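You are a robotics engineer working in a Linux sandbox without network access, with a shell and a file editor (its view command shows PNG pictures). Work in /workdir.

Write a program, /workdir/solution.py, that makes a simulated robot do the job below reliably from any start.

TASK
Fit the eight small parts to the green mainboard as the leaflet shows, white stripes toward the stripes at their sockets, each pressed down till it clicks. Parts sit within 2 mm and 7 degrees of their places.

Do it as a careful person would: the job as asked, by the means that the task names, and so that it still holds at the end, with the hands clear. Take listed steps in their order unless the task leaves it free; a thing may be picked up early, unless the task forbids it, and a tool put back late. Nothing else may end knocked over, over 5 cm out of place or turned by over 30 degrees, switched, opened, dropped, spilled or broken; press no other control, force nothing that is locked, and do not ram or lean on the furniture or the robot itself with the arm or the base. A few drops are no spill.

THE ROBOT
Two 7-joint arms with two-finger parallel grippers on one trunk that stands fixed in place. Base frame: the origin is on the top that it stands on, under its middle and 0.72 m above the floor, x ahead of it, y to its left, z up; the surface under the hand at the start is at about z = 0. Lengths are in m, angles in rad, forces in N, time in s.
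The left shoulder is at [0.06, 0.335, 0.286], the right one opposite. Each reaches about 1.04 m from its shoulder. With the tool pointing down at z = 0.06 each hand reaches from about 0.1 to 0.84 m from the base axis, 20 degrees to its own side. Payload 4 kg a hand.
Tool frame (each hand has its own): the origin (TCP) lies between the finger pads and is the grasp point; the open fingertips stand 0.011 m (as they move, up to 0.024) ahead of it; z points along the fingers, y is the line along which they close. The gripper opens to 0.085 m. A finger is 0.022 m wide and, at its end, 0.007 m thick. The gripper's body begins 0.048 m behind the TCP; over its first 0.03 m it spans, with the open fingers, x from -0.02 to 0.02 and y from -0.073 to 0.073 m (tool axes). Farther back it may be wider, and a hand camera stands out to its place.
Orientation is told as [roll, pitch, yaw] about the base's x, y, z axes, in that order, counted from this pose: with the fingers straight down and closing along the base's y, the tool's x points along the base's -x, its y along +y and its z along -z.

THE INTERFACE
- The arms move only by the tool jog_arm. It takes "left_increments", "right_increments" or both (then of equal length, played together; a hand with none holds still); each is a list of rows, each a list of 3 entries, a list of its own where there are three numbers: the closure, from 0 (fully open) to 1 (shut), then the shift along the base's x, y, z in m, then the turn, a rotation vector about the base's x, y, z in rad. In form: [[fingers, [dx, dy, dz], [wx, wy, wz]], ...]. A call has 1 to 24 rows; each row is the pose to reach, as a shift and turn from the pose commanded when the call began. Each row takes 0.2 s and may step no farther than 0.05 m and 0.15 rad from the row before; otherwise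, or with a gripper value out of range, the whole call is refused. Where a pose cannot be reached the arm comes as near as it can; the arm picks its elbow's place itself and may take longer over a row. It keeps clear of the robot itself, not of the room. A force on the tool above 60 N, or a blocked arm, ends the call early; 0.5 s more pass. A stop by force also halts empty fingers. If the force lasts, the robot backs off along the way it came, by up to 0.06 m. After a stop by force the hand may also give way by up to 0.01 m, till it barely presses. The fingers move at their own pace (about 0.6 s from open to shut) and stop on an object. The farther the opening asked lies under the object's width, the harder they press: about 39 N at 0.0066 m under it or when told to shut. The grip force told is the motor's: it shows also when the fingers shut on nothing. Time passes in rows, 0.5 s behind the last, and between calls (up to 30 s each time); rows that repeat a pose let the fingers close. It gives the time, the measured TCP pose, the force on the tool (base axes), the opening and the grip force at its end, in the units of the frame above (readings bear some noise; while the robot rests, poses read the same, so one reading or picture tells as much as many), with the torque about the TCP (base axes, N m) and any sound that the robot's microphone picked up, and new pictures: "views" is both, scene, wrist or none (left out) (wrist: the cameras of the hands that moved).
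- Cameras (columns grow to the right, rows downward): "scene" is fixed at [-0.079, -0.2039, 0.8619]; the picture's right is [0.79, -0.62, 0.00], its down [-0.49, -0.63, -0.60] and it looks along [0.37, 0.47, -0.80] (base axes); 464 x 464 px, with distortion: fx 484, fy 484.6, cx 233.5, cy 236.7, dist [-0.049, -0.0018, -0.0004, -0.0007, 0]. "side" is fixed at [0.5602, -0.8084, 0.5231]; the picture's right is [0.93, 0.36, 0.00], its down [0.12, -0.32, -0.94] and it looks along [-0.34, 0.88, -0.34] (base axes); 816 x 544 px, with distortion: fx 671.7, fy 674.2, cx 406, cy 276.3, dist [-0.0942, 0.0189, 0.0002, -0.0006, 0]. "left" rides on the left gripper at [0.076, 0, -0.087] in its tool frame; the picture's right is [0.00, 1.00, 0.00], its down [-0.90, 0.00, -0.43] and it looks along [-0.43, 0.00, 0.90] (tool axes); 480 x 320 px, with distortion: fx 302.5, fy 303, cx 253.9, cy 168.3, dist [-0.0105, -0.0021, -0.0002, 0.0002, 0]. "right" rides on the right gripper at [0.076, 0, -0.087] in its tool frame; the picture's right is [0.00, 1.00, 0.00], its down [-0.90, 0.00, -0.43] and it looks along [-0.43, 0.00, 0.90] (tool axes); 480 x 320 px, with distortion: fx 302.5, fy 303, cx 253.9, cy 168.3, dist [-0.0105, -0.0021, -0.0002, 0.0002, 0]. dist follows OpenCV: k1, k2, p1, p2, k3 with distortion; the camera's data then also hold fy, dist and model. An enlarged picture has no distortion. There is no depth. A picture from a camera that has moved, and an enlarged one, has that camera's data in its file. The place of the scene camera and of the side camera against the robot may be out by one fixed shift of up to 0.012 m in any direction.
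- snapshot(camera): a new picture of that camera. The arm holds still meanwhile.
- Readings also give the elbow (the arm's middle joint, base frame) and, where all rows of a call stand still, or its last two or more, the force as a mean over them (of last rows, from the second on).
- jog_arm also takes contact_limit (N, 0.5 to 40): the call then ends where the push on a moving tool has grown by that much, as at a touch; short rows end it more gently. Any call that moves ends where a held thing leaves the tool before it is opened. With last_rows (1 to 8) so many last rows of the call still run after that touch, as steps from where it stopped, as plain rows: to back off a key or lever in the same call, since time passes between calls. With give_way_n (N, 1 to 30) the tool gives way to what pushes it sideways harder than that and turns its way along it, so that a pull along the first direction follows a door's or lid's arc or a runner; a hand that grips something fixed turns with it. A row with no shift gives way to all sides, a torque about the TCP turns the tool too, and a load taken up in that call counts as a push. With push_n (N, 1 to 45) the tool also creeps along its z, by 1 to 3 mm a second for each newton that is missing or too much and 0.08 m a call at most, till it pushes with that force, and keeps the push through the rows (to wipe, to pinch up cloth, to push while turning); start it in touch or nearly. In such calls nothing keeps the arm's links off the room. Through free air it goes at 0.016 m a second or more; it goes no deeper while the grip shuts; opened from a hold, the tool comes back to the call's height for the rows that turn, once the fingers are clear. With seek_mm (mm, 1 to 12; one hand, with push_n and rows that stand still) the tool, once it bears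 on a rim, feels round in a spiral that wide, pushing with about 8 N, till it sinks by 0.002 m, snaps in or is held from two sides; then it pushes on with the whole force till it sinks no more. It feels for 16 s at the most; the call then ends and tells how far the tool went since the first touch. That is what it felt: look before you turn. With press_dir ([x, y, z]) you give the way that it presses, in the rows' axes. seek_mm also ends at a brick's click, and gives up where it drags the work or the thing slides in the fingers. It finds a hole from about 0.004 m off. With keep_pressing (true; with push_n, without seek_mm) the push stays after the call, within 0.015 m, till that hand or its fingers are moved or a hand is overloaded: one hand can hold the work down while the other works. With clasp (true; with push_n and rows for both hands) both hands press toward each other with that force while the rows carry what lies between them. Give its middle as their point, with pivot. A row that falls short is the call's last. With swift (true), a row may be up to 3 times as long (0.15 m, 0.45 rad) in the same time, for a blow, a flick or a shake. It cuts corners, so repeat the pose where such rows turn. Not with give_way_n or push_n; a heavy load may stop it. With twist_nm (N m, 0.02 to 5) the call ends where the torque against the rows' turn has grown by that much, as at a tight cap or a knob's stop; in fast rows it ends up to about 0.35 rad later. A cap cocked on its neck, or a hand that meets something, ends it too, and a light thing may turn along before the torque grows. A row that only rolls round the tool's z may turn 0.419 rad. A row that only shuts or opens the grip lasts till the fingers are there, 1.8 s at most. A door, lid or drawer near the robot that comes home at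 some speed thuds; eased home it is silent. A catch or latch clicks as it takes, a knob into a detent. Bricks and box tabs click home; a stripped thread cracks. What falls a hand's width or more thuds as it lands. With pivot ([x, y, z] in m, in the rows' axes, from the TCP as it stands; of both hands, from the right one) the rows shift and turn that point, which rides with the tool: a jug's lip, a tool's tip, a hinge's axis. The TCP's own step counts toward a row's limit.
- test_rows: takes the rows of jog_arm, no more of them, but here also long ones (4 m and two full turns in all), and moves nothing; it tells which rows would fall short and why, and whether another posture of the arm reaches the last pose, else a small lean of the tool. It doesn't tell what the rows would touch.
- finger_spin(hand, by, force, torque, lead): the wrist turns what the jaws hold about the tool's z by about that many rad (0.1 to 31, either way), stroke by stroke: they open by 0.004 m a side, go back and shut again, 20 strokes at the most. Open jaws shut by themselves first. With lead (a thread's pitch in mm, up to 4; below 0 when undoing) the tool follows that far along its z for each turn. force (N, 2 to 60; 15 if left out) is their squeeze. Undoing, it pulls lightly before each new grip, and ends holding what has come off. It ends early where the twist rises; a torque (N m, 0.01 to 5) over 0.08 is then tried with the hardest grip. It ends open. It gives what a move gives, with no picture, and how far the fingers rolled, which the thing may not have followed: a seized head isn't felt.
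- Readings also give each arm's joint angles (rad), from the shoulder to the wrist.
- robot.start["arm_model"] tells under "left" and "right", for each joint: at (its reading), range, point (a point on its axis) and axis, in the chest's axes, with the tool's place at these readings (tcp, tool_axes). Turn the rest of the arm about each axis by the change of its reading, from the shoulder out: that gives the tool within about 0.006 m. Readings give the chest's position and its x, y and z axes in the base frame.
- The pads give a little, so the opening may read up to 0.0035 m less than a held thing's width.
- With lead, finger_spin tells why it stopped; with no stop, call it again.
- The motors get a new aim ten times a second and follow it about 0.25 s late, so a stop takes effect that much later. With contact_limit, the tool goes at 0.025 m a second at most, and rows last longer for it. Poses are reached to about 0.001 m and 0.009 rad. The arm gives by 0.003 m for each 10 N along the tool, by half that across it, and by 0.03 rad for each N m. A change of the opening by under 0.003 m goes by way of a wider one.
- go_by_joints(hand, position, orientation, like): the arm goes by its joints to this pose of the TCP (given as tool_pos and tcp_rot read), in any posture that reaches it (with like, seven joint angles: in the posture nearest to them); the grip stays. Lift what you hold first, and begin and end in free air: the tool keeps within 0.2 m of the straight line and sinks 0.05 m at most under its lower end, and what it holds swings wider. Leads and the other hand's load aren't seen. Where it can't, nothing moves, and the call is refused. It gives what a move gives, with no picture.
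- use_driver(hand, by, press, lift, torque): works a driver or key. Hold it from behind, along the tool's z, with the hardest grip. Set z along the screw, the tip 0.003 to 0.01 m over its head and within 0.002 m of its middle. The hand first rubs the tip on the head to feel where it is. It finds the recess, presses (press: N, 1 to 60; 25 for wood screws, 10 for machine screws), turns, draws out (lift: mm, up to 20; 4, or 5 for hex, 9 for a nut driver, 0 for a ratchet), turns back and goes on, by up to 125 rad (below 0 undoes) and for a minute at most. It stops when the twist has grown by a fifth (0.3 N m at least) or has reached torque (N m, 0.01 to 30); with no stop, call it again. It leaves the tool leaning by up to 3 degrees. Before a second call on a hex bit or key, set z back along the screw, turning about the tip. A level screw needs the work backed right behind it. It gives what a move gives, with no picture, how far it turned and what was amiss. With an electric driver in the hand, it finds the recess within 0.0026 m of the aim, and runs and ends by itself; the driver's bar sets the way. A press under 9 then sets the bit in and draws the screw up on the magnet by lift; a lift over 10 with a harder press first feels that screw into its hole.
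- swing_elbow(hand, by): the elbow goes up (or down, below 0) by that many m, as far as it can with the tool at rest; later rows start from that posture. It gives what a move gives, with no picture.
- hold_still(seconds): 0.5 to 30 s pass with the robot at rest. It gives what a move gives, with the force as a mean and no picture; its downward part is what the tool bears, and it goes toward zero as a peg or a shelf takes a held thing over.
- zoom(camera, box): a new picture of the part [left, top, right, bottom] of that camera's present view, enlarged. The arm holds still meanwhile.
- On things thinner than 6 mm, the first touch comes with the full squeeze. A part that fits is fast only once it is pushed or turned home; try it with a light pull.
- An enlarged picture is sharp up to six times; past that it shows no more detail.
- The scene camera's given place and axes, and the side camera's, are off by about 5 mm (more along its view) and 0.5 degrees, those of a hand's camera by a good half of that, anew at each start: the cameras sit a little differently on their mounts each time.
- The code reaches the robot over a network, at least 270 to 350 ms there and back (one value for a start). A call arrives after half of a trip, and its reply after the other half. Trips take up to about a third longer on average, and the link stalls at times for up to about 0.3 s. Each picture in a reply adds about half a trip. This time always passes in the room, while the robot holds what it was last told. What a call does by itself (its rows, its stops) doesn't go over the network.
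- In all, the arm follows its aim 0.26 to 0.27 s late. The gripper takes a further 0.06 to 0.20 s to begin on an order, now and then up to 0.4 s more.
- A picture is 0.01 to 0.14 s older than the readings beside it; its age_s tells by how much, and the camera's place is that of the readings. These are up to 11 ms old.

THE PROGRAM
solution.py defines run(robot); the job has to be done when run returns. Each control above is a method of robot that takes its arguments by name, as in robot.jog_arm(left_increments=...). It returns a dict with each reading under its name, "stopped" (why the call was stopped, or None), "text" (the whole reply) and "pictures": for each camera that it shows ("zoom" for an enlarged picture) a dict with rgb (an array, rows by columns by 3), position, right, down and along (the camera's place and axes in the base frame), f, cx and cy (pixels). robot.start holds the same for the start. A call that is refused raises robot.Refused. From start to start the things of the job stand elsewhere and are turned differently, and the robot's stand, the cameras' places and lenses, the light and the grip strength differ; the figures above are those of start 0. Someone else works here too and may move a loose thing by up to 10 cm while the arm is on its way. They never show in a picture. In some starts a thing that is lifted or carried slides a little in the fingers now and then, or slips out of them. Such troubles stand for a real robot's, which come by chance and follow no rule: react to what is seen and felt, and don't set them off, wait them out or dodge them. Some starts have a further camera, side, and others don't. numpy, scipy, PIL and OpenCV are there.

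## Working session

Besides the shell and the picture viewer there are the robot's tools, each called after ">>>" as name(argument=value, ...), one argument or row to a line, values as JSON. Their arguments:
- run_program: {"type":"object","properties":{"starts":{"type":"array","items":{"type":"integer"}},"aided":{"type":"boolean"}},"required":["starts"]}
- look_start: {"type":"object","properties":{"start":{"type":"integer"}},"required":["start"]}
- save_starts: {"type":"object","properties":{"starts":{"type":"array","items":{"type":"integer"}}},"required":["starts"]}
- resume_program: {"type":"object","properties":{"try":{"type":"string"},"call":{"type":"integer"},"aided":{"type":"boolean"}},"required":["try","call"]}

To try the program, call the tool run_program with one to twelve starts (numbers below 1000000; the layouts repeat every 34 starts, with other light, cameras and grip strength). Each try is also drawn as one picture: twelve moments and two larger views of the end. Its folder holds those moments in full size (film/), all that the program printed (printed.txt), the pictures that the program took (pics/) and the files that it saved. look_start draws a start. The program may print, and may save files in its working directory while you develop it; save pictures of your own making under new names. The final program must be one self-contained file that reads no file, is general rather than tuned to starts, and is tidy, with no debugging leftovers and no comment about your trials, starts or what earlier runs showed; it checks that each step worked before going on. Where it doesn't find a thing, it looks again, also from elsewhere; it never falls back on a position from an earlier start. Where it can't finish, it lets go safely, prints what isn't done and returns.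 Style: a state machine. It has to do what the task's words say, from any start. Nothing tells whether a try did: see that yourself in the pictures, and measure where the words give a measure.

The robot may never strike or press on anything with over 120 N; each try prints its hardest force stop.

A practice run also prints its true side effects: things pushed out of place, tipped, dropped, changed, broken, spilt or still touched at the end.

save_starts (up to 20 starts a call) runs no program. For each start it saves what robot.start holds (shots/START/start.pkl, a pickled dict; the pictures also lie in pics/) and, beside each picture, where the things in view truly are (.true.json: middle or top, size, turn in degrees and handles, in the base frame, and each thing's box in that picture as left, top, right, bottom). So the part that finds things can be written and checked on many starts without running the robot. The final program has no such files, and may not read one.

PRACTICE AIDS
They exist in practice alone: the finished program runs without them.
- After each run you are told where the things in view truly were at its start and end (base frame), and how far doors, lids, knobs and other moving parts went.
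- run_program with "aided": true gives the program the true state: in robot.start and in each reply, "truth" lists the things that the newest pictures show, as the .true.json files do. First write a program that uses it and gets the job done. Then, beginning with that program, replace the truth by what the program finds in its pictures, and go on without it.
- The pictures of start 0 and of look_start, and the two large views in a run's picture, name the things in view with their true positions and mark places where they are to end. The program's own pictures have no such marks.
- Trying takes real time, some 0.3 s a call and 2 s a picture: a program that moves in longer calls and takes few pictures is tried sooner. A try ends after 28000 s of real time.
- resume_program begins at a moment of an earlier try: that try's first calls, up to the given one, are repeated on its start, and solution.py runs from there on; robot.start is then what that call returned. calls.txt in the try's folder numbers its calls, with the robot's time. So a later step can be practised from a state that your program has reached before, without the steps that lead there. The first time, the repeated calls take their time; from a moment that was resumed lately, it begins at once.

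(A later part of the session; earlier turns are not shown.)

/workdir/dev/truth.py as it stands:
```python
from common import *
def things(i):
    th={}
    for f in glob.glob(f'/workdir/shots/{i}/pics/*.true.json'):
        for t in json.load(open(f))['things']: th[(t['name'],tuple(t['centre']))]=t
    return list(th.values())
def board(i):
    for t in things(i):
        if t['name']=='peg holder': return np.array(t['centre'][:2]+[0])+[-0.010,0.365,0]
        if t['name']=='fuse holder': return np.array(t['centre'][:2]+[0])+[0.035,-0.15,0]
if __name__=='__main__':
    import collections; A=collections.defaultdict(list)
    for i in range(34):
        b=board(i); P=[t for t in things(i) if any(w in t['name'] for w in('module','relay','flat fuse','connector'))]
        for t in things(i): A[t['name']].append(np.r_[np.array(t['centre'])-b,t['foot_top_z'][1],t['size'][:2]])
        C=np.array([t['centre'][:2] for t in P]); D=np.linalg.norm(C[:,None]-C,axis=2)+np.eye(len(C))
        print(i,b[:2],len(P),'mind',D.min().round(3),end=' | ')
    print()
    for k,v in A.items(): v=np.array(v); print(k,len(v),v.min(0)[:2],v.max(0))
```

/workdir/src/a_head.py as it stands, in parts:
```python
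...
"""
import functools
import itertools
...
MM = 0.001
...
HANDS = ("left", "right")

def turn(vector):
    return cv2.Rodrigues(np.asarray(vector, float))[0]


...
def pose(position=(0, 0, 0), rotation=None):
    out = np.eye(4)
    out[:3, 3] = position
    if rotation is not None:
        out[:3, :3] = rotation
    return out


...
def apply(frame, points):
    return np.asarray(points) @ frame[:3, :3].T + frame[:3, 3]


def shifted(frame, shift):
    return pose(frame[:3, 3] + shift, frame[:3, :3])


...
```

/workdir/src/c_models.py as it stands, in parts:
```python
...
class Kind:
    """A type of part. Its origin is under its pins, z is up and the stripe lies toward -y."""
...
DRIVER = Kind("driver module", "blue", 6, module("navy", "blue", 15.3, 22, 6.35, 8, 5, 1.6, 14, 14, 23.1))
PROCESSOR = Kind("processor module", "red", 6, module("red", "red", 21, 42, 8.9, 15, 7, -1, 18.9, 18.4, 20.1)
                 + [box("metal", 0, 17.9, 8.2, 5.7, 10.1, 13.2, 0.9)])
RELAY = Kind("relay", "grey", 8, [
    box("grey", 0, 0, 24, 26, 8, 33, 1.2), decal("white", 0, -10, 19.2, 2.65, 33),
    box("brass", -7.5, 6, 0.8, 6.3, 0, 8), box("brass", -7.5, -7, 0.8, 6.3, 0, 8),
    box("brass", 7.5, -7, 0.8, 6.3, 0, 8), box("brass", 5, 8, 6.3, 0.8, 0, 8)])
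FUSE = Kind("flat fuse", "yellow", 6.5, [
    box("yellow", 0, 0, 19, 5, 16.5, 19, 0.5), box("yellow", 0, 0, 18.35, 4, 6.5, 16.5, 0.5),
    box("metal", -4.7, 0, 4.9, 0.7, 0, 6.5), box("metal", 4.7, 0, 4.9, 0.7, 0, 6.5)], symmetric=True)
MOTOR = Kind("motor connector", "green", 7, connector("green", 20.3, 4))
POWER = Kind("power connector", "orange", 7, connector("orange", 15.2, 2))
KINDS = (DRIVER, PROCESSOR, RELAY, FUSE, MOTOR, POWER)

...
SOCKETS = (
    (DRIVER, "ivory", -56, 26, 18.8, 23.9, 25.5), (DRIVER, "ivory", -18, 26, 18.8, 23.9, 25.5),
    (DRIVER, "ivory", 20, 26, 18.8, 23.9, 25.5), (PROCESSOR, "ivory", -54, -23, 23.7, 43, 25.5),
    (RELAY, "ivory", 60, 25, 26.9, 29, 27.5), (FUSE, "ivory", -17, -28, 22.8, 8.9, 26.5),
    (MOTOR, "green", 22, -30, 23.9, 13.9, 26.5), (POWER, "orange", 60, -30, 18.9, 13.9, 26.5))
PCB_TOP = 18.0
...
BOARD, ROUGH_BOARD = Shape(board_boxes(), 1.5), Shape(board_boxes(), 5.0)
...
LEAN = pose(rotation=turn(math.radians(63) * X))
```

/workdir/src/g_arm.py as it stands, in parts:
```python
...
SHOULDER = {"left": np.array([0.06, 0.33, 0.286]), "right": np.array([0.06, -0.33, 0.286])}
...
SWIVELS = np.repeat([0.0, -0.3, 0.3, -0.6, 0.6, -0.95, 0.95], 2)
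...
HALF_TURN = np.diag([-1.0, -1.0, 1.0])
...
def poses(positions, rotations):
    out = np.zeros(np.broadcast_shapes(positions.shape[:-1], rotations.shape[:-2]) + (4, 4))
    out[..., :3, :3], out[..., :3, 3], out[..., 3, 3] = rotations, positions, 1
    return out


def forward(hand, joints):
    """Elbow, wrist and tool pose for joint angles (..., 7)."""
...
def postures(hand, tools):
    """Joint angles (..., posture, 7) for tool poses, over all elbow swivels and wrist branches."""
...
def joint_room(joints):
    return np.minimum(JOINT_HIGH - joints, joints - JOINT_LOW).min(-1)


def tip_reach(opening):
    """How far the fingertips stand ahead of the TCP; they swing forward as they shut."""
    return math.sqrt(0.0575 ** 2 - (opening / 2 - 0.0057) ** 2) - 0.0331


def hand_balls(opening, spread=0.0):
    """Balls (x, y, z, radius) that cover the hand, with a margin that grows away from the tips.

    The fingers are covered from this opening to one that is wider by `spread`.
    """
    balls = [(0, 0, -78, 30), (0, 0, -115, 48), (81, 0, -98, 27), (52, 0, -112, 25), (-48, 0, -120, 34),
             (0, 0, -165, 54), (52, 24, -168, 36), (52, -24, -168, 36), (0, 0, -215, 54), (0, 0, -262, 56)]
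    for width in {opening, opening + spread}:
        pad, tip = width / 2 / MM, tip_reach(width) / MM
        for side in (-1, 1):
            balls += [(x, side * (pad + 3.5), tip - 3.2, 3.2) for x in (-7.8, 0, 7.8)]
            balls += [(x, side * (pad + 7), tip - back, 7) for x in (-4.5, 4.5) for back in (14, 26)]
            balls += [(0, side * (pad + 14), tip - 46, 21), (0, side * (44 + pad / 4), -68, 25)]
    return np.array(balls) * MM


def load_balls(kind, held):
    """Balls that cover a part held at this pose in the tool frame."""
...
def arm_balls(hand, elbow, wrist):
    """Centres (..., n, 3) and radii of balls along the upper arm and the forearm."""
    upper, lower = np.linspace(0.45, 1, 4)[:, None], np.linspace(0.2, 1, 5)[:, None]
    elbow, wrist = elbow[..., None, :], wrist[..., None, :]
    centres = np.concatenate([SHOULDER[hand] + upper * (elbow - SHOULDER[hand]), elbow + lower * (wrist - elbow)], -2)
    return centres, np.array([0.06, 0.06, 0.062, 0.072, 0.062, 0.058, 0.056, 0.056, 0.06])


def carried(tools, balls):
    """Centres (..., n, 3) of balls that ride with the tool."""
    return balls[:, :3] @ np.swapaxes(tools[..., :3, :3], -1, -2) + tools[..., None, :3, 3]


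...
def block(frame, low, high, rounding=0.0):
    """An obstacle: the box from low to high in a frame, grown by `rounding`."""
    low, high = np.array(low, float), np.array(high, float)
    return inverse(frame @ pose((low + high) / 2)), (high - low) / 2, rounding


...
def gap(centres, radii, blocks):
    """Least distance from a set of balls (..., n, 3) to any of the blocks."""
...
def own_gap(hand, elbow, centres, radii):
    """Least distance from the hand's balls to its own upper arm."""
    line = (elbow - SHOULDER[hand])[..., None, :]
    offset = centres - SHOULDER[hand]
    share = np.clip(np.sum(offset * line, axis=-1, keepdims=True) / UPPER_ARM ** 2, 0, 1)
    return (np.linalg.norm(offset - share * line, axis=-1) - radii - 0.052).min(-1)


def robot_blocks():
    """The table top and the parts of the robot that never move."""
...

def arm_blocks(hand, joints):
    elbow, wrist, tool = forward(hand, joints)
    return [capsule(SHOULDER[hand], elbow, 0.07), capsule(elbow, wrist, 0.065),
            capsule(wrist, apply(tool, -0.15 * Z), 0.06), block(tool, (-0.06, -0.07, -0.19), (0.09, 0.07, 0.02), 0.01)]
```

```bash
cd /workdir; cat > src/h_plan.py <<'E'
# ---------------------------------------------------------------- grips

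PAD_HALF, PAD_CORNER = 11 * MM, 3.2 * MM
CELL = 0.7 * MM
MOST_TILT = math.radians(62)
SPARE = 10 * MM


@dataclasses.dataclass
class Grip:
    tool: np.ndarray    # the tool's pose in the part's frame
    width: float
    flaw: float
    family: tuple       # grips of one family differ only in where the pads lie


@functools.cache
def side_view(kind, axis):
    """Cells that the part covers when seen along an axis, and its extent along that axis in each."""
    shape, plane = kind.shape, [1 - axis, 2]
    lines = [np.arange(low + CELL / 2, high, CELL) for low, high in shape.bounds[:, plane].T]
    cells = np.stack(np.meshgrid(*lines), -1).reshape(-1, 1, 2)
    inside = np.all((cells >= shape.low[:, plane]) & (cells <= shape.high[:, plane]), axis=2)
    covered = inside.any(1)
    points = np.zeros((covered.sum(), 3))
    points[:, plane] = cells[covered, 0]
    return (points, np.where(inside, shape.low[:, axis], np.inf).min(1)[covered],
            np.where(inside, shape.high[:, axis], -np.inf).max(1)[covered])


def grips_for(kind, frame):
    """The ways to pinch a part that lies at this pose, with the fingertips clear of the table."""
    up, grips = frame[2, :3], []
    for axis, degrees in itertools.product((0, 1), range(0, 360, 10)):
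        closing = np.eye(3)[axis]
        ahead = turn(math.radians(degrees) * closing) @ -Z
        if abs(up[axis]) > 0.45 or -up @ ahead < math.cos(MOST_TILT):
            continue
        side = np.cross(closing, ahead)
        points, low, high = side_view(kind, axis)
        depth, across = points @ ahead, points @ side
        for offset in np.median(across) + np.array([0, -3, 3, -6, 6, -9, 9, -12, 12]) * MM:
            corner = frame[2, 3] + offset * up @ side - (PAD_HALF - PAD_CORNER) * abs(up @ side)
            deepest = PAD_CORNER + (corner - PAD_CORNER - 0.9 * MM) / -(up @ ahead)
            for tip in np.unique(np.minimum(deepest, depth.min() + np.array([6, 8.5, 11, 14, 17, 21]) * MM)):
                outside = np.hypot(np.maximum(np.abs(across - offset) - PAD_HALF + PAD_CORNER, 0),
                                   np.maximum(depth - tip + PAD_CORNER, 0)) - PAD_CORNER
                near = outside < 1.2 * MM
                if not near.any():
                    continue
                first, last = low[near].min(), high[near].max()
                held = (outside < 0) & (low < first + 0.4 * MM) & (high > last - 0.4 * MM)
                area = held.sum() * (CELL / MM) ** 2
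                if area < 10:
                    continue
                lever = abs(across[held].mean() - offset) + abs(points[held, 1 - axis].mean())
                flaw = -0.6 * math.log(min(area / 130, 1)) + 0.03 * lever / MM + 0.1 * axis
                origin = (tip - tip_reach(last - first)) * ahead + offset * side + (first + last) / 2 * closing
                grips += [Grip(pose(origin, np.column_stack([flip * side, flip * closing, ahead])),
                               round(last - first, 4), flaw, (axis, degrees, flip)) for flip in (1, -1)]
    return grips


def stand_off(tool, rise):
    """Where the hand waits before and after it grips or releases at this tool pose."""
    return shifted(tool, (rise + 0.02) * Z - 0.05 * tool[:3, 2])


# ---------------------------------------------------------------- the bench and plans on it

RISE = 0.012
STAGING_COST = 2.0


@dataclasses.dataclass(eq=False)
class Part:
    kind: Kind
    frame: np.ndarray

    @property
    def centre(self):
        return apply(self.frame, self.kind.shape.centre)


@dataclasses.dataclass
class Transfer:
    cost: float
    hand: str
    grip: Grip
    goal: np.ndarray    # where the part is to go
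    socket: int         # None if it is only to be set down


class Bench:
    """What is known to stand where, and the moves that keep clear of it."""

    def __init__(self):
        self.board = self.leaflet = self.holder = None
        self.loose, self.seated, self.parking = [], set(), {}
        self.random = np.random.default_rng(1)

    def seat(self, socket):
        kind, _, x, y, _, _, top = SOCKETS[socket]
        return self.board @ pose((x * MM, y * MM, top * MM - kind.plug))

    def seats(self, socket):
        seat = self.seat(socket)
        return [seat, seat @ pose(rotation=HALF_TURN)] if SOCKETS[socket][0].symmetric else [seat]

    def bodies(self):
        """The board and the parts in it, as a camera sees them."""
        return [(BOARD, self.board)] + [(SOCKETS[socket][0].rough, self.seat(socket)) for socket in self.seated]

    def tall_blocks(self, hand, other_joints=None):
        """What the whole arm has to mind. The work space ends a fixed way from the board."""
        other = other_hand(hand)
        blocks = list(ROBOT_BLOCKS)
        other_joints = self.parking.get(other) if other_joints is None else other_joints
        if other_joints is not None:
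            blocks += arm_blocks(other, other_joints)
        if self.board is not None:
            blocks += [block(self.board, *limits) for limits in BEYOND_WORK_SPACE]
        if self.leaflet is not None:
            blocks.append(block(self.leaflet, (-0.21, 0, -0.17), (0.21, 0.297, 0), 0.008))
        return blocks

    def low_blocks(self, without=None):
        """What only the hand comes near: the board, its fittings and the parts."""
        if self.board is None:
            return []
        play = np.array([2, 2, 0]) * MM
        blocks = [block(self.board, (-0.104, -0.066, 0), (0.104, 0.066, 0.011)),
                  block(self.board, (-0.087, -0.057, 0), (0.087, 0.057, PCB_TOP * MM + 0.0012)),
                  block(self.board, (-0.043, 0.04, 0), (0.043, 0.049, 0.028))]
        for socket, (kind, _, x, y, width, depth, top) in enumerate(SOCKETS):
            half = np.array([width, depth, 0]) / 2 * MM + play / 2
            blocks.append(block(self.board @ pose((x * MM, y * MM, 0)), -half, half + top * MM * Z))
            if socket in self.seated:
                blocks.append(block(self.seat(socket), *(kind.shape.bounds + [-play, play])))
        for part in self.loose + [self.holder] * (self.holder is not None):
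            if part is not without:
                blocks.append(block(part.frame, *part.kind.shape.bounds, 2 * MM))
        return blocks

    def arm_costs(self, hand, tools, balls, tall):
        """Cost and joints (move, posture) of straight moves given by their poses (move, pose)."""
        joints = postures(hand, tools)
        room = joint_room(joints).min(1)
        leap = np.abs(np.diff(joints, axis=1)).max(axis=(1, 3), initial=0)
        cost = np.full(room.shape, np.inf)
        move, posture = np.nonzero((room > 0.07) & (leap < 0.7))
        if len(move):
            chosen = joints[move, :, posture]
            elbow, wrist, tool = forward(hand, chosen)
            space = np.minimum(gap(*arm_balls(hand, elbow, wrist), tall),
                               own_gap(hand, elbow, carried(tool, balls), balls[:, 3])).min(1)
            straight_wrist = np.abs(chosen[..., 5]).min(1)
            cost[move, posture] = np.where(space > 0.004, 0.4 * np.abs(SWIVELS[posture])
                                           + 4 * np.maximum(0.3 - room[move, posture], 0)
                                           + 4 * np.maximum(0.3 - straight_wrist, 0)
                                           + 20 * np.maximum(0.04 - space, 0), np.inf)
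        return cost, joints[:, -1]

    def pad_costs(self, grips, frame, blocks):
        """How badly each grip suits a part at this pose, as far as the hand alone goes."""
        tools = frame @ np.array([grip.tool for grip in grips])
        widths = np.array([grip.width for grip in grips])
        tilt = np.arccos(np.clip(-tools[:, 2, 2], -1, 1))
        cost = np.full(len(grips), np.inf)
        for width in np.unique(widths[tilt < MOST_TILT]):
            rows, balls = np.flatnonzero((widths == width) & (tilt < MOST_TILT)), hand_balls(width, SPARE)
            centres = carried(tools[rows], balls)
            space = gap(centres, balls[:, 3], blocks)
            over_table = (centres[..., 2] - balls[:, 3]).min(1)
            cost[rows] = np.where((space > 0.3 * MM) & (over_table > 0.5 * MM),
                                  0.2 * np.maximum(3 - space / MM, 0) + 0.6 * tilt[rows] ** 2, np.inf)
        return cost

    def visit_costs(self, hand, kind, grips, frame, low):
        """Cost and stand-off joints (grip, posture) of going to a part's pose and away again."""
        tools = frame @ np.array([grip.tool for grip in grips])
        away = np.array([stand_off(tool, 0)[:3, 3] - tool[:3, 3] for tool in tools])
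        shifts = np.stack([0 * away] + [RISE * Z + share * away for share in (0, 0.2, 0.5, 1)], 1)
        line = poses(tools[:, None, :3, 3] + shifts, tools[:, None, :3, :3])
        tall, load = self.tall_blocks(hand), load_balls(kind, frame)
        balls = hand_balls(max(grip.width for grip in grips), SPARE)
        cost, joints = self.arm_costs(hand, line[:, [0, -1]], balls, tall)
        for row in np.flatnonzero(np.isfinite(cost).any(1)):
            balls = hand_balls(grips[row].width, SPARE)
            space = min(gap(carried(line[row], balls), balls[:, 3], tall + low).min(),
                        gap(load[:, :3] + shifts[row, 1:, None], load[:, 3], low).min() + 3 * MM)
            cost[row] += 0 if space > 0.3 * MM else np.inf
        return cost, joints

    def transfer(self, part, goal, grips, hands, socket=None, pick_costs=None):
        """The best way to take a part from where it lies straight to a goal, or None."""
        low = self.low_blocks(without=part)
        if pick_costs is None:
            pick_costs = self.pad_costs(grips, part.frame, low + self.tall_blocks(None))
        rows = np.flatnonzero(np.isfinite(pick_costs))
        if not len(rows):
            return None
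        grips = [grips[row] for row in rows]
        costs = pick_costs[rows] + self.pad_costs(grips, goal, low + self.tall_blocks(None)) * 1.3
        costs += [grip.flaw for grip in grips]
        families = {grips[row].family: row for row in np.argsort(-costs) if np.isfinite(costs[row])}
        if not families:
            return None
        grips, costs, best = [grips[row] for row in families.values()], costs[list(families.values())], None
        for hand, surcharge in hands.items():
            pick, pick_joints = self.visit_costs(hand, part.kind, grips, part.frame, low)
            if not np.isfinite(pick).any():
                continue
            put, put_joints = self.visit_costs(hand, part.kind, grips, goal, low)
            swing = np.abs(pick_joints[:, :, None] - put_joints[:, None])[..., :6].max(-1)
            total = (pick[:, :, None] + put[:, None] + 0.15 * swing).min(axis=(1, 2)) + costs + surcharge
            if total.min() < (best.cost if best else np.inf):
                best = Transfer(total.min(), hand, grips[total.argmin()], goal, socket)
        return best

    def fitting(self, part, sockets, hands):
        """The best way to take a part straight into one of the sockets, or None."""
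        grips = grips_for(part.kind, part.frame)
        if not grips:
            return None
        pick_costs = self.pad_costs(grips, part.frame, self.low_blocks(without=part) + self.tall_blocks(None))
        return cheapest(self.transfer(part, seat, grips, hands, socket, pick_costs)
                        for socket in sockets for seat in self.seats(socket))

    def free_places(self, part):
        """Roomy places on the table near the board, the handiest first."""
        grid = np.stack(np.meshgrid(np.arange(-0.25, 0.26, 0.025), np.arange(-0.15, 0.16, 0.025), [0.02]), -1)
        places = apply(self.board, grid.reshape(-1, 3))
        room = gap(places[:, None], 0, self.low_blocks(without=part))
        tall_room = gap(places[:, None], 0, self.tall_blocks(None)[1:])
        span = np.min([np.abs(np.linalg.norm((places - shoulder)[:, :2], axis=1) - 0.45)
                       for shoulder in SHOULDER.values()], axis=0)
        merit = 2 * np.minimum(room, 0.06) + np.minimum(tall_room, 0.16) - 0.5 * span \
            - 0.1 * np.linalg.norm(places - part.centre, axis=1)
        chosen = []
        for row in np.argsort(-merit):
            if room[row] > part.kind.shape.radius + 0.015 and tall_room[row] > 0.06 \
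                    and all(np.linalg.norm(places[row] - other) > 0.09 for other in chosen):
                chosen.append(places[row])
        return [place * (1, 1, 0) for place in chosen[:5]]

    def staging(self, part, sockets, hands):
        """The best way to set a part down so that it can be fitted from there, or None."""
        kind, grips = part.kind, grips_for(part.kind, part.frame)
        if not grips:
            return None
        pick_costs = self.pad_costs(grips, part.frame, self.low_blocks(without=part) + self.tall_blocks(None))
        uprightness = part.frame[2, 2]
        rests = [kind.rests[0]] + [rest for rest in kind.rests[1:] if rest[2, 2] > uprightness + 0.3
                                   and abs(rest[2, 2]) < 0.5 and not kind.symmetric]
        if kind.symmetric:
            rests = [rest for rest in kind.rests if abs(rest[2, 1]) > 0.9]
        best, source = None, part.frame
        for place in self.free_places(part):
            for rest, yaw in itertools.product(rests, np.radians(np.arange(0, 360, 45))):
                goal = pose(place, self.board[:3, :3] @ turn(yaw * Z)) @ rest
                first = self.transfer(part, goal, grips, hands, None, pick_costs)
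                if first is None or (best and first.cost + STAGING_COST >= best.cost):
                    continue
                part.frame = goal
                second = self.fitting(part, sockets[:1], hands)
                part.frame = source
                first.cost += STAGING_COST + (second.cost if second else 20)
                best = cheapest([best, first])
            if best and best.cost < 9:
                break
        return best

    def plan(self, parts, sockets, hands):
        """The next part to move, and its transfer: into a socket if that is easy enough."""
        options = [(self.fitting(part, sockets, hands), part) for part in parts]
        if min((move.cost for move, _ in options if move), default=np.inf) > 5:
            options += [(self.staging(part, sockets, hands), part) for part in parts]
        return min(((move, part) for move, part in options if move), key=lambda pair: pair[0].cost,
                   default=(None, None))


def cheapest(transfers):
    return min(filter(None, transfers), key=lambda transfer: transfer.cost, default=None)


E
python3 - <<'E'
s=open('/workdir/src/a_head.py').read()
s=s.replace("import functools","import dataclasses\nimport functools")
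s=s.replace('''def turn(vector):''','''def other_hand(hand):
    return {"left": "right", "right": "left"}.get(hand)


def turn(vector):''',1)
open('/workdir/src/a_head.py','w').write(s)
s=open('/workdir/src/g_arm.py').read()
s=s.replace('''def arm_blocks(hand, joints):''','''ROBOT_BLOCKS = robot_blocks()

# The hands stay near the board: behind it, to its left and to its right stand other things.
BEYOND_WORK_SPACE = (((-2, 0.425, 0), (2, 1, 2)), ((-1.5, -2, 0), (-0.455, 0.02, 2)),
                     ((0.3, -0.08, 0), (0.45, 0.1, 0.04)), ((0.44, -0.15, 0), (1, 0.2, 0.14)),
                     ((0.31, 0.215, 0), (1, 0.43, 0.14)), ((0.31, 0.28, 0), (1, 0.43, 0.275)))


def arm_blocks(hand, joints):''')
s=s.replace("def hand_balls(","@functools.lru_cache(maxsize=200)\ndef hand_balls(")
open('/workdir/src/g_arm.py','w').write(s)
s=open('/workdir/src/c_models.py').read()
s=s.replace('''KINDS = (DRIVER, PROCESSOR, RELAY, FUSE, MOTOR, POWER)''','''HOLDER = Kind("fuse holder", "black", 0, [box("black", 0, 0, 34, 28, 0, 13, 1.0)])
KINDS = (DRIVER, PROCESSOR, RELAY, FUSE, MOTOR, POWER)''')
open('/workdir/src/c_models.py','w').write(s)
E
cat >> src/h_plan.py <<'E'
E
cat > dev/plan0.py <<'E'
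from truth import *
g=load('a','b','c','d','e','g','h'); globals().update({k:v for k,v in g.items() if k[0]!='_' and k not in('board',)})
NAME={'driver module':DRIVER,'processor module':PROCESSOR,'plug-in relay':RELAY,'flat fuse':FUSE,'motor connector':MOTOR,'power connector':POWER}
def true_frame(t):
    k=NAME[t['name']]; R=turn(Z*np.radians(t['yaw']))@turn(X*np.radians(t['tilt']))
    p=np.array(t['centre'])-R@k.shape.centre; p[2]=-(k.shape.corners@R[2]).min(); return pose(p,R)
def world(i):
    B=Bench(); b=board(i); B.board=pose(b,turn(-Z*np.pi/2)); B.holder=Part(HOLDER,B.board@pose((-.15,-.035,0)))
    B.leaflet=B.board@pose((0,0.29-0.0965,0))@LEAN
    if i==4: B.leaflet=pose((0.57,0.363,0),turn(Z*np.radians(-95)))@pose((0,-0.0965,0))@LEAN
    for t in things(i):
        if t['name'] in NAME: B.loose.append(Part(NAME[t['name']],true_frame(t)))
        if t['name']=='mainboard leaflet': B.leaflet=pose(t['centre'][:2]+[0],turn(Z*np.radians(t['yaw'])))@pose((0,-0.0965,0))@LEAN
    return B
if __name__=='__main__':
  for i in map(int,sys.argv[1:]):
    B=world(i); t0=time.time(); out=f'{i} {B.board[:2,3]}:'
    if hasattr(B,'choose_parking'):
        for h in HANDS: B.parking[h]=B.choose_parking(h)
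    for n in range(14):
        todo=[s for s in range(8) if s not in B.seated and any(p.kind is SOCKETS[s][0] for p in B.loose)]
        if not todo: break
        k=SOCKETS[todo[0]][0]; socks=[s for s in todo if SOCKETS[s][0] is k]
        m,p=B.plan([p for p in B.loose if p.kind is k],socks,{'left':0,'right':0})
        if m is None: out+=f' !!!{k.name}{[p.centre[:2] for p in B.loose if p.kind is k]}'; B.loose=[p for p in B.loose if p.kind is not k]; continue
        ti=lambda F:round(np.degrees(np.arccos(-(F@m.grip.tool)[2,2])))
        out+=f" {k.name[:3]}:{m.hand[0]}{'xy'[m.grip.family[0]]}{ti(p.frame)}/{ti(m.goal)}={m.cost:.1f}{'S' if m.socket is None else ''}"
        if m.socket is None: p.frame=m.goal
        else: B.loose.remove(p); B.seated.add(m.socket)
    print(out,f'{time.time()-t0:.0f}s',flush=True)
E
export OMP_NUM_THREADS=1 OPENBLAS_NUM_THREADS=1; timeout 500 python3 dev/plan0.py 0 4 9 16
```

```text
0 [0.255 0.205]: dri:lx10/10=0.3 dri:lx20/20=0.5 dri:rx20/20=0.5 pro:lx30/30=1.0 rel:rx0/0=0.1 fla:rx3/3=23.8S fla:lx3/3=23.8S fla:lx3/3=23.8S fla:lx3/3=23.8S fla:lx3/3=23.8S fla:lx3/3=23.8S fla:lx3/3=23.8S fla:lx3/3=23.8S fla:lx3/3=23.8S 136s
4 [0.305 0.255]: dri:rx10/10=0.2 dri:lx10/10=0.9 dri:lx0/0=1.1 pro:rx0/0=0.2 rel:ry10/10=0.2 fla:lx7/7=24.0S fla:lx3/3=23.8S fla:lx3/3=23.8S fla:lx3/3=23.8S fla:lx3/3=23.8S fla:lx3/3=23.8S fla:lx3/3=23.8S fla:lx3/3=23.8S fla:lx3/3=23.8S 155s
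9 [0.205 0.355]: dri:rx0/0=0.2 dri:lx30/30=0.6 dri:ry20/20=1.0 pro:lx30/30=1.3 rel:lx20/20=2.8S rel:lx30/30=0.6 fla:lx3/3=23.8S fla:lx3/3=23.8S fla:lx3/3=23.8S fla:lx3/3=23.8S fla:lx3/3=23.8S fla:lx3/3=23.8S fla:lx3/3=23.8S fla:lx3/3=23.8S 113s
```

```bash
cd /workdir; ls -la . src dev runs; wc -l src/*.py
```

```text
.:
total 44
drwxr-xr-x  9 agent agent 4096 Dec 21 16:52 .
drwxr-xr-x 22 root  root  4096 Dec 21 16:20 ..
drwxr-xr-x  2 agent agent 4096 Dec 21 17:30 dev
drwxr-xr-x  2 agent agent 4096 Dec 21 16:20 pics
drwxr-xr-x  8 agent agent 4096 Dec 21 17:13 runs
drwxr-xr-x 36 agent agent 4096 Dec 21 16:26 shots
-rw-r--r--  1 agent agent 5975 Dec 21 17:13 solution.py
drwxr-xr-x  2 agent agent 4096 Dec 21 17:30 src
drwxr-xr-x  3 agent agent 4096 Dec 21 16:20 start0
drwxr-xr-x  2 agent agent 4096 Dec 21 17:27 view

dev:
total 120
drwxr-xr-x 2 agent agent  4096 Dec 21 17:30 .
drwxr-xr-x 9 agent agent  4096 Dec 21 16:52 ..
-rw-r--r-- 1 agent agent  1659 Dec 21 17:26 armchk.py
-rw-r--r-- 1 agent agent  1058 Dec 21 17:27 armchk2.py
-rw-r--r-- 1 agent agent 12286 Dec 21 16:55 board.pkl
-rw-r--r-- 1 agent agent  1232 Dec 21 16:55 cal0.py
-rw-r--r-- 1 agent agent  1423 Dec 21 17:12 cal1.py
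-rw-r--r-- 1 agent agent  1228 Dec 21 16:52 common.py
-rw-r--r-- 1 agent agent  2317 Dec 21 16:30 ex_base.py
-rw-r--r-- 1 agent agent   922 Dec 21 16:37 ex_kin.py
-rw-r--r-- 1 agent agent  3630 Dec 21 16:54 fitboard.py
-rw-r--r-- 1 agent agent  2640 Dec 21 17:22 fitboard2.py
-rw-r--r-- 1 agent agent  2596 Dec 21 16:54 fitmodel.py
-rw-r--r-- 1 agent agent  4083 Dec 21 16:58 fitparts.py
-rw-r--r-- 1 agent agent  1275 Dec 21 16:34 k0.py
-rw-r--r-- 1 agent agent   996 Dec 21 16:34 k1.py
-rw-r--r-- 1 agent agent   707 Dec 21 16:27 lay.py
-rw-r--r-- 1 agent agent   462 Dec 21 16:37 lay2.py
-rw-r--r-- 1 agent agent   671 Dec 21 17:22 leaf0.py
-rw-r--r-- 1 agent agent   612 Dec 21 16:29 mo.py
-rw-r--r-- 1 agent agent   768 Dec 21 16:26 mont.py
-rw-r--r-- 1 agent agent   440 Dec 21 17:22 mount006.pkl
-rw-r--r-- 1 agent agent  2048 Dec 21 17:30 plan0.py
-rw-r--r-- 1 agent agent   829 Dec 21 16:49 r2.py
-rw-r--r-- 1 agent agent  1277 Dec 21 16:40 rect.py
-rw-r--r-- 1 agent agent  1248 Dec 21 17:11 room.py
-rw-r--r-- 1 agent agent   270 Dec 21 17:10 sh1.py
-rw-r--r-- 1 agent agent  1035 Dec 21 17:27 truth.py

runs:
total 32
drwxr-xr-x 8 agent agent 4096 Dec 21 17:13 .
drwxr-xr-x 9 agent agent 4096 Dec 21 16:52 ..
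drwxr-xr-x 4 agent agent 4096 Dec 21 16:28 003_start4
drwxr-xr-x 4 agent agent 4096 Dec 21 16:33 004_start4
drwxr-xr-x 4 agent agent 4096 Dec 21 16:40 005_start0
drwxr-xr-x 4 agent agent 4096 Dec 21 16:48 006_start0
drwxr-xr-x 4 agent agent 4096 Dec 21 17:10 007_start4
drwxr-xr-x 4 agent agent 4096 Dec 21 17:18 008_start4

src:
total 72
drwxr-xr-x 2 agent agent  4096 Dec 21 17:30 .
drwxr-xr-x 9 agent agent  4096 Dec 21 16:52 ..
-rw-r--r-- 1 agent agent  1966 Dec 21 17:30 a_head.py
-rw-r--r-- 1 agent agent  4204 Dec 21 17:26 b_shape.py
-rw-r--r-- 1 agent agent  5274 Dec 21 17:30 c_models.py
-rw-r--r-- 1 agent agent  9593 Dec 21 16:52 d_view.py
-rw-r--r-- 1 agent agent  1812 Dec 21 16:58 e_search.py
-rw-r--r-- 1 agent agent  8673 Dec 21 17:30 g_arm.py
-rw-r--r-- 1 agent agent 14712 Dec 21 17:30 h_plan.py
   71 src/a_head.py
   81 src/b_shape.py
   97 src/c_models.py
  183 src/d_view.py
   32 src/e_search.py
  177 src/g_arm.py
  286 src/h_plan.py
  927 total
```

```bash
cd /workdir; cat src/a_head.py src/b_shape.py src/c_models.py
```

```text
"""Fits the eight small parts to the mainboard in the leaflet's order.

Vision: the board and the parts are box models whose colours and edges are matched to the
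hand cameras' pictures; each hand camera is calibrated on the board. Motion: grasps, postures
and paths are chosen with an arm model and a clearance model. The job is the state machine Job.
Poses are 4 x 4 matrices in the base frame; the box models are written in mm.
"""
import dataclasses
import functools
import itertools
import math

import cv2
import numpy as np
from scipy.optimize import least_squares
from scipy.spatial import ConvexHull
from scipy.spatial.transform import Rotation

MM = 0.001
X, Y, Z = np.eye(3)
HANDS = ("left", "right")


def other_hand(hand):
    return {"left": "right", "right": "left"}.get(hand)


def turn(vector):
    return cv2.Rodrigues(np.asarray(vector, float))[0]


def turn_vector(matrix):
    return Rotation.from_matrix(matrix[:3, :3]).as_rotvec()


def pose(position=(0, 0, 0), rotation=None):
    out = np.eye(4)
    out[:3, 3] = position
    if rotation is not None:
        out[:3, :3] = rotation
    return out


def inverse(frame):
    return pose(-frame[:3, :3].T @ frame[:3, 3], frame[:3, :3].T)


def apply(frame, points):
    return np.asarray(points) @ frame[:3, :3].T + frame[:3, 3]


def shifted(frame, shift):
    return pose(frame[:3, 3] + shift, frame[:3, :3])


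def nudged(frame, step, pivot):
    """The frame shifted by step[:3] and turned by step[3:] about the pivot."""
    rotation = turn(step[3:])
    return pose(pivot + step[:3] + rotation @ (frame[:3, 3] - pivot), rotation @ frame[:3, :3])


def apart(first, second):
    """Distance and angle between two poses."""
    cosine = (np.trace(first[:3, :3].T @ second[:3, :3]) - 1) / 2
    return np.linalg.norm(first[:3, 3] - second[:3, 3]), math.acos(np.clip(cosine, -1, 1))


def unit(vectors):
    return vectors / np.maximum(np.linalg.norm(vectors, axis=-1, keepdims=True), 1e-12)


# ---------------------------------------------------------------- box models

COLOURS = {
    "table": (165, 150, 122), "white": (215, 213, 210), "black": (32, 32, 32),
    "blue": (38, 80, 150), "navy": (40, 52, 115), "red": (150, 32, 28),
    "orange": (205, 105, 38), "green": (60, 150, 68), "yellow": (205, 172, 35),
    "grey": (88, 90, 94), "brass": (125, 95, 35), "metal": (165, 165, 168),
    "pcb": (28, 90, 48), "ivory": (185, 180, 160), "print": (110, 150, 110), "hand": (40, 40, 40),
}
MATERIAL = {name: index for index, name in enumerate(COLOURS)}


def box(material, x, y, width, depth, foot, top, fillet=0.0):
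    return (MATERIAL[material], x - width / 2, y - depth / 2, foot,
            x + width / 2, y + depth / 2, top, fillet)


def decal(material, x, y, width, depth, height):
    return box(material, x, y, width, depth, height - 0.02, height + 0.06)


class Shape:
    """Axis-parallel boxes with a material each, and sample points along their edges."""

    def __init__(self, boxes, pitch=1.2):
        table = np.array(boxes, float)
        self.material = table[:, 0].astype(int)
        self.low, self.high, self.fillet = table[:, 1:4] * MM, table[:, 4:7] * MM, table[:, 7] * MM
        self.bounds = np.array([self.low.min(0), self.high.max(0)])
        self.centre = self.bounds.mean(0)
        self.size = self.bounds[1] - self.bounds[0]
        self.radius = np.linalg.norm(self.size) / 2
        self.corners = np.array([corner for low, high in zip(self.low, self.high)
                                 for corner in itertools.product(*zip(low, high))])
        rows = []
        for index, size in enumerate(self.high - self.low):
            ends = [(0.5,) if length < 0.15 * MM else (0, 1) for length in size]
            for axis in range(3):
                count = int(size[axis] / (pitch * MM) + 0.3)
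                ends_here = ends[:axis] + [(np.arange(count) + 0.5) / max(count, 1)] + ends[axis + 1:]
                rows += [(index, axis) + share for share in itertools.product(*ends_here)]
        rows = np.reshape(rows, (-1, 5))
        self.owner, self.share = rows[:, 0].astype(int), rows[:, 2:]
        self.tangent = np.eye(3)[rows[:, 1].astype(int)]
        self.outward = (2 * self.share - 1) * (1 - self.tangent)
        self.points = self.low[self.owner] + self.share * (self.high - self.low)[self.owner]

    def cast(self, origin, rays):
        """Range, box and face axis of what each ray meets first; the range is inf at a miss."""
        with np.errstate(divide="ignore", invalid="ignore"):
            slope = (1 / rays).astype(np.float32)
            low, high = (self.low - origin).astype(np.float32), (self.high - origin).astype(np.float32)
            entries, leave = [], np.inf
            for axis in range(3):
                first, second = slope[:, axis, None] * low[:, axis], slope[:, axis, None] * high[:, axis]
                entries.append(np.minimum(first, second))
                leave = np.minimum(leave, np.maximum(first, second))
            enter = np.maximum(np.maximum(entries[0], entries[1]), entries[2])
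            enter = np.where((enter <= leave) & (enter > 0), enter, np.inf)
        rows, hit = np.arange(len(rays)), enter.argmin(1)
        return enter[rows, hit], hit, np.argmax([entry[rows, hit] for entry in entries], axis=0)


def cast_scene(bodies, origin, rays):
    """Range, material, face axis and body of the first hit among (shape, pose) bodies."""
    count = len(rays)
    reach, material = np.full(count, np.inf), np.zeros(count, int)
    face, body = np.zeros(count, int), np.full(count, -1)
    for index, (shape, frame) in enumerate(bodies):
        start, local = apply(inverse(frame), origin), rays @ frame[:3, :3]
        middle = shape.centre - start
        near = np.flatnonzero(middle @ middle - (local @ middle) ** 2 < shape.radius ** 2)
        if len(near):
            distance, hit, axis = shape.cast(start, local[near])
            first = distance < reach[near]
            near = near[first]
            reach[near], material[near] = distance[first], shape.material[hit[first]]
            face[near], body[near] = axis[first], index
    return reach, material, face, body


# ---------------------------------------------------------------- the things of the job


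class Kind:
    """A type of part. Its origin is under its pins, z is up and the stripe lies toward -y."""

    def __init__(self, name, colour, plug, boxes, symmetric=False):
        self.name, self.colour, self.plug, self.symmetric = name, colour, plug * MM, symmetric
        self.shape = Shape(boxes)
        self.rough = Shape([row for row in boxes if max(row[4] - row[1], row[5] - row[2]) > 1], 2.0)
        self.top = self.shape.bounds[1, 2]
        volume = np.prod(self.shape.high - self.shape.low, axis=1)
        self.middle = volume @ (self.shape.high + self.shape.low) / (2 * volume.sum())
        self.rests = self.stable_rests()

    def stable_rests(self):
        """The poses in which it can rest on the table over the origin, the usual one first."""
        planes = ConvexHull(self.shape.corners).equations
        heights = -(planes[:, :3] @ self.middle + planes[:, 3])
        downs = []
        for plane, height in zip(planes, heights):
            foot = self.middle + height * plane[:3]
            fresh = all(plane[:3] @ other < 0.98 for other in downs)
            if fresh and np.max(planes[:, :3] @ foot + planes[:, 3]) < 1e-6:
                downs.append(plane[:3])
        downs.sort(key=lambda down: down @ (Y if self.symmetric else Z))
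        rests = []
        for down in downs:
            rotation = Rotation.align_vectors([-Z], [down])[0].as_matrix()
            position = -rotation @ self.shape.centre
            position[2] = -(self.shape.corners @ rotation[2]).min()
            rests.append(pose(position, rotation))
        return rests


def module(pcb, sink, width, depth, row, pins, fins, sink_y, sink_width, sink_depth, top):
    boxes = [box(pcb, 0, 0, width, depth, 8.5, 10.1),
             decal("white", 0, 1.8 - depth / 2, width - 1.9, 2.65, 10.1),
             box(sink, 0, sink_y, sink_width, sink_depth, 10.1, 12.1)]
    boxes += [box(sink, x, sink_y, 1.0, sink_depth, 12.1, top)
              for x in np.linspace(-0.5, 0.5, fins) * (sink_width - 1)]
    for x in (-row, row):
        boxes.append(box("black", x, 0, 2.54, 2.54 * pins, 6, 8.5))
        boxes += [box("brass", x, y, 0.7, 0.7, 0, 6) for y in (np.arange(pins) - (pins - 1) / 2) * 2.54]
    return boxes


def connector(colour, width, poles):
    boxes = [box(colour, 0, 0, width, 13, 7, 21, 0.5), box(colour, 0, 0.3, width - 2.5, 8.4, 0, 7),
             decal("white", 0, -4.5, width - 2.3, 2.65, 21)]
    return boxes + [box("black", x, -6.5, 3, 0.1, 11, 14.8)
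                    for x in (np.arange(poles) - (poles - 1) / 2) * width / poles]


DRIVER = Kind("driver module", "blue", 6, module("navy", "blue", 15.3, 22, 6.35, 8, 5, 1.6, 14, 14, 23.1))
PROCESSOR = Kind("processor module", "red", 6, module("red", "red", 21, 42, 8.9, 15, 7, -1, 18.9, 18.4, 20.1)
                 + [box("metal", 0, 17.9, 8.2, 5.7, 10.1, 13.2, 0.9)])
RELAY = Kind("relay", "grey", 8, [
    box("grey", 0, 0, 24, 26, 8, 33, 1.2), decal("white", 0, -10, 19.2, 2.65, 33),
    box("brass", -7.5, 6, 0.8, 6.3, 0, 8), box("brass", -7.5, -7, 0.8, 6.3, 0, 8),
    box("brass", 7.5, -7, 0.8, 6.3, 0, 8), box("brass", 5, 8, 6.3, 0.8, 0, 8)])
FUSE = Kind("flat fuse", "yellow", 6.5, [
    box("yellow", 0, 0, 19, 5, 16.5, 19, 0.5), box("yellow", 0, 0, 18.35, 4, 6.5, 16.5, 0.5),
    box("metal", -4.7, 0, 4.9, 0.7, 0, 6.5), box("metal", 4.7, 0, 4.9, 0.7, 0, 6.5)], symmetric=True)
MOTOR = Kind("motor connector", "green", 7, connector("green", 20.3, 4))
POWER = Kind("power connector", "orange", 7, connector("orange", 15.2, 2))
HOLDER = Kind("fuse holder", "black", 0, [box("black", 0, 0, 34, 28, 0, 13, 1.0)])
KINDS = (DRIVER, PROCESSOR, RELAY, FUSE, MOTOR, POWER)

# The sockets in the leaflet's order: part, colour, x, y, width, depth, top (board frame, mm).
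SOCKETS = (
    (DRIVER, "ivory", -56, 26, 18.8, 23.9, 25.5), (DRIVER, "ivory", -18, 26, 18.8, 23.9, 25.5),
    (DRIVER, "ivory", 20, 26, 18.8, 23.9, 25.5), (PROCESSOR, "ivory", -54, -23, 23.7, 43, 25.5),
    (RELAY, "ivory", 60, 25, 26.9, 29, 27.5), (FUSE, "ivory", -17, -28, 22.8, 8.9, 26.5),
    (MOTOR, "green", 22, -30, 23.9, 13.9, 26.5), (POWER, "orange", 60, -30, 18.9, 13.9, 26.5))
PCB_TOP = 18.0


def board_boxes():
    boxes = [box("pcb", 0, 0, 169.9, 109.9, PCB_TOP - 1.6, PCB_TOP)]
    for kind, colour, x, y, width, depth, top in SOCKETS:
        boxes.append(box(colour, x, y, width, depth, PCB_TOP, top))
        if not kind.symmetric:
            boxes.append(decal("white", x, y - depth / 2 - 2.52, width - 1.65, 2.7, PCB_TOP))
    chips = ((-20, -8, 9, 7), (6, -10, 5, 4), (30, -9, 10, 6), (52, -10, 4, 6), (70, -10, 6, 4))
    return boxes + [box("black", *chip, PCB_TOP, PCB_TOP + 1.2) for chip in chips]


BOARD, ROUGH_BOARD = Shape(board_boxes(), 1.5), Shape(board_boxes(), 5.0)

# The leaflet's sheet with its larger pictures, and how the sheet leans on its foot edge.
LEAFLET = Shape([box("white", 0, 148.5, 420, 297, -1, 0), decal("pcb", 150, 65, 88, 56, 0),
                 decal("pcb", 48, 66, 66, 34, 0), decal("pcb", -153, 201, 66, 36, 0),
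                 decal("print", -108, 56, 188, 92, 0), decal("print", 90, 172, 150, 62, 0)], 8.0)
LEAN = pose(rotation=turn(math.radians(63) * X))
```

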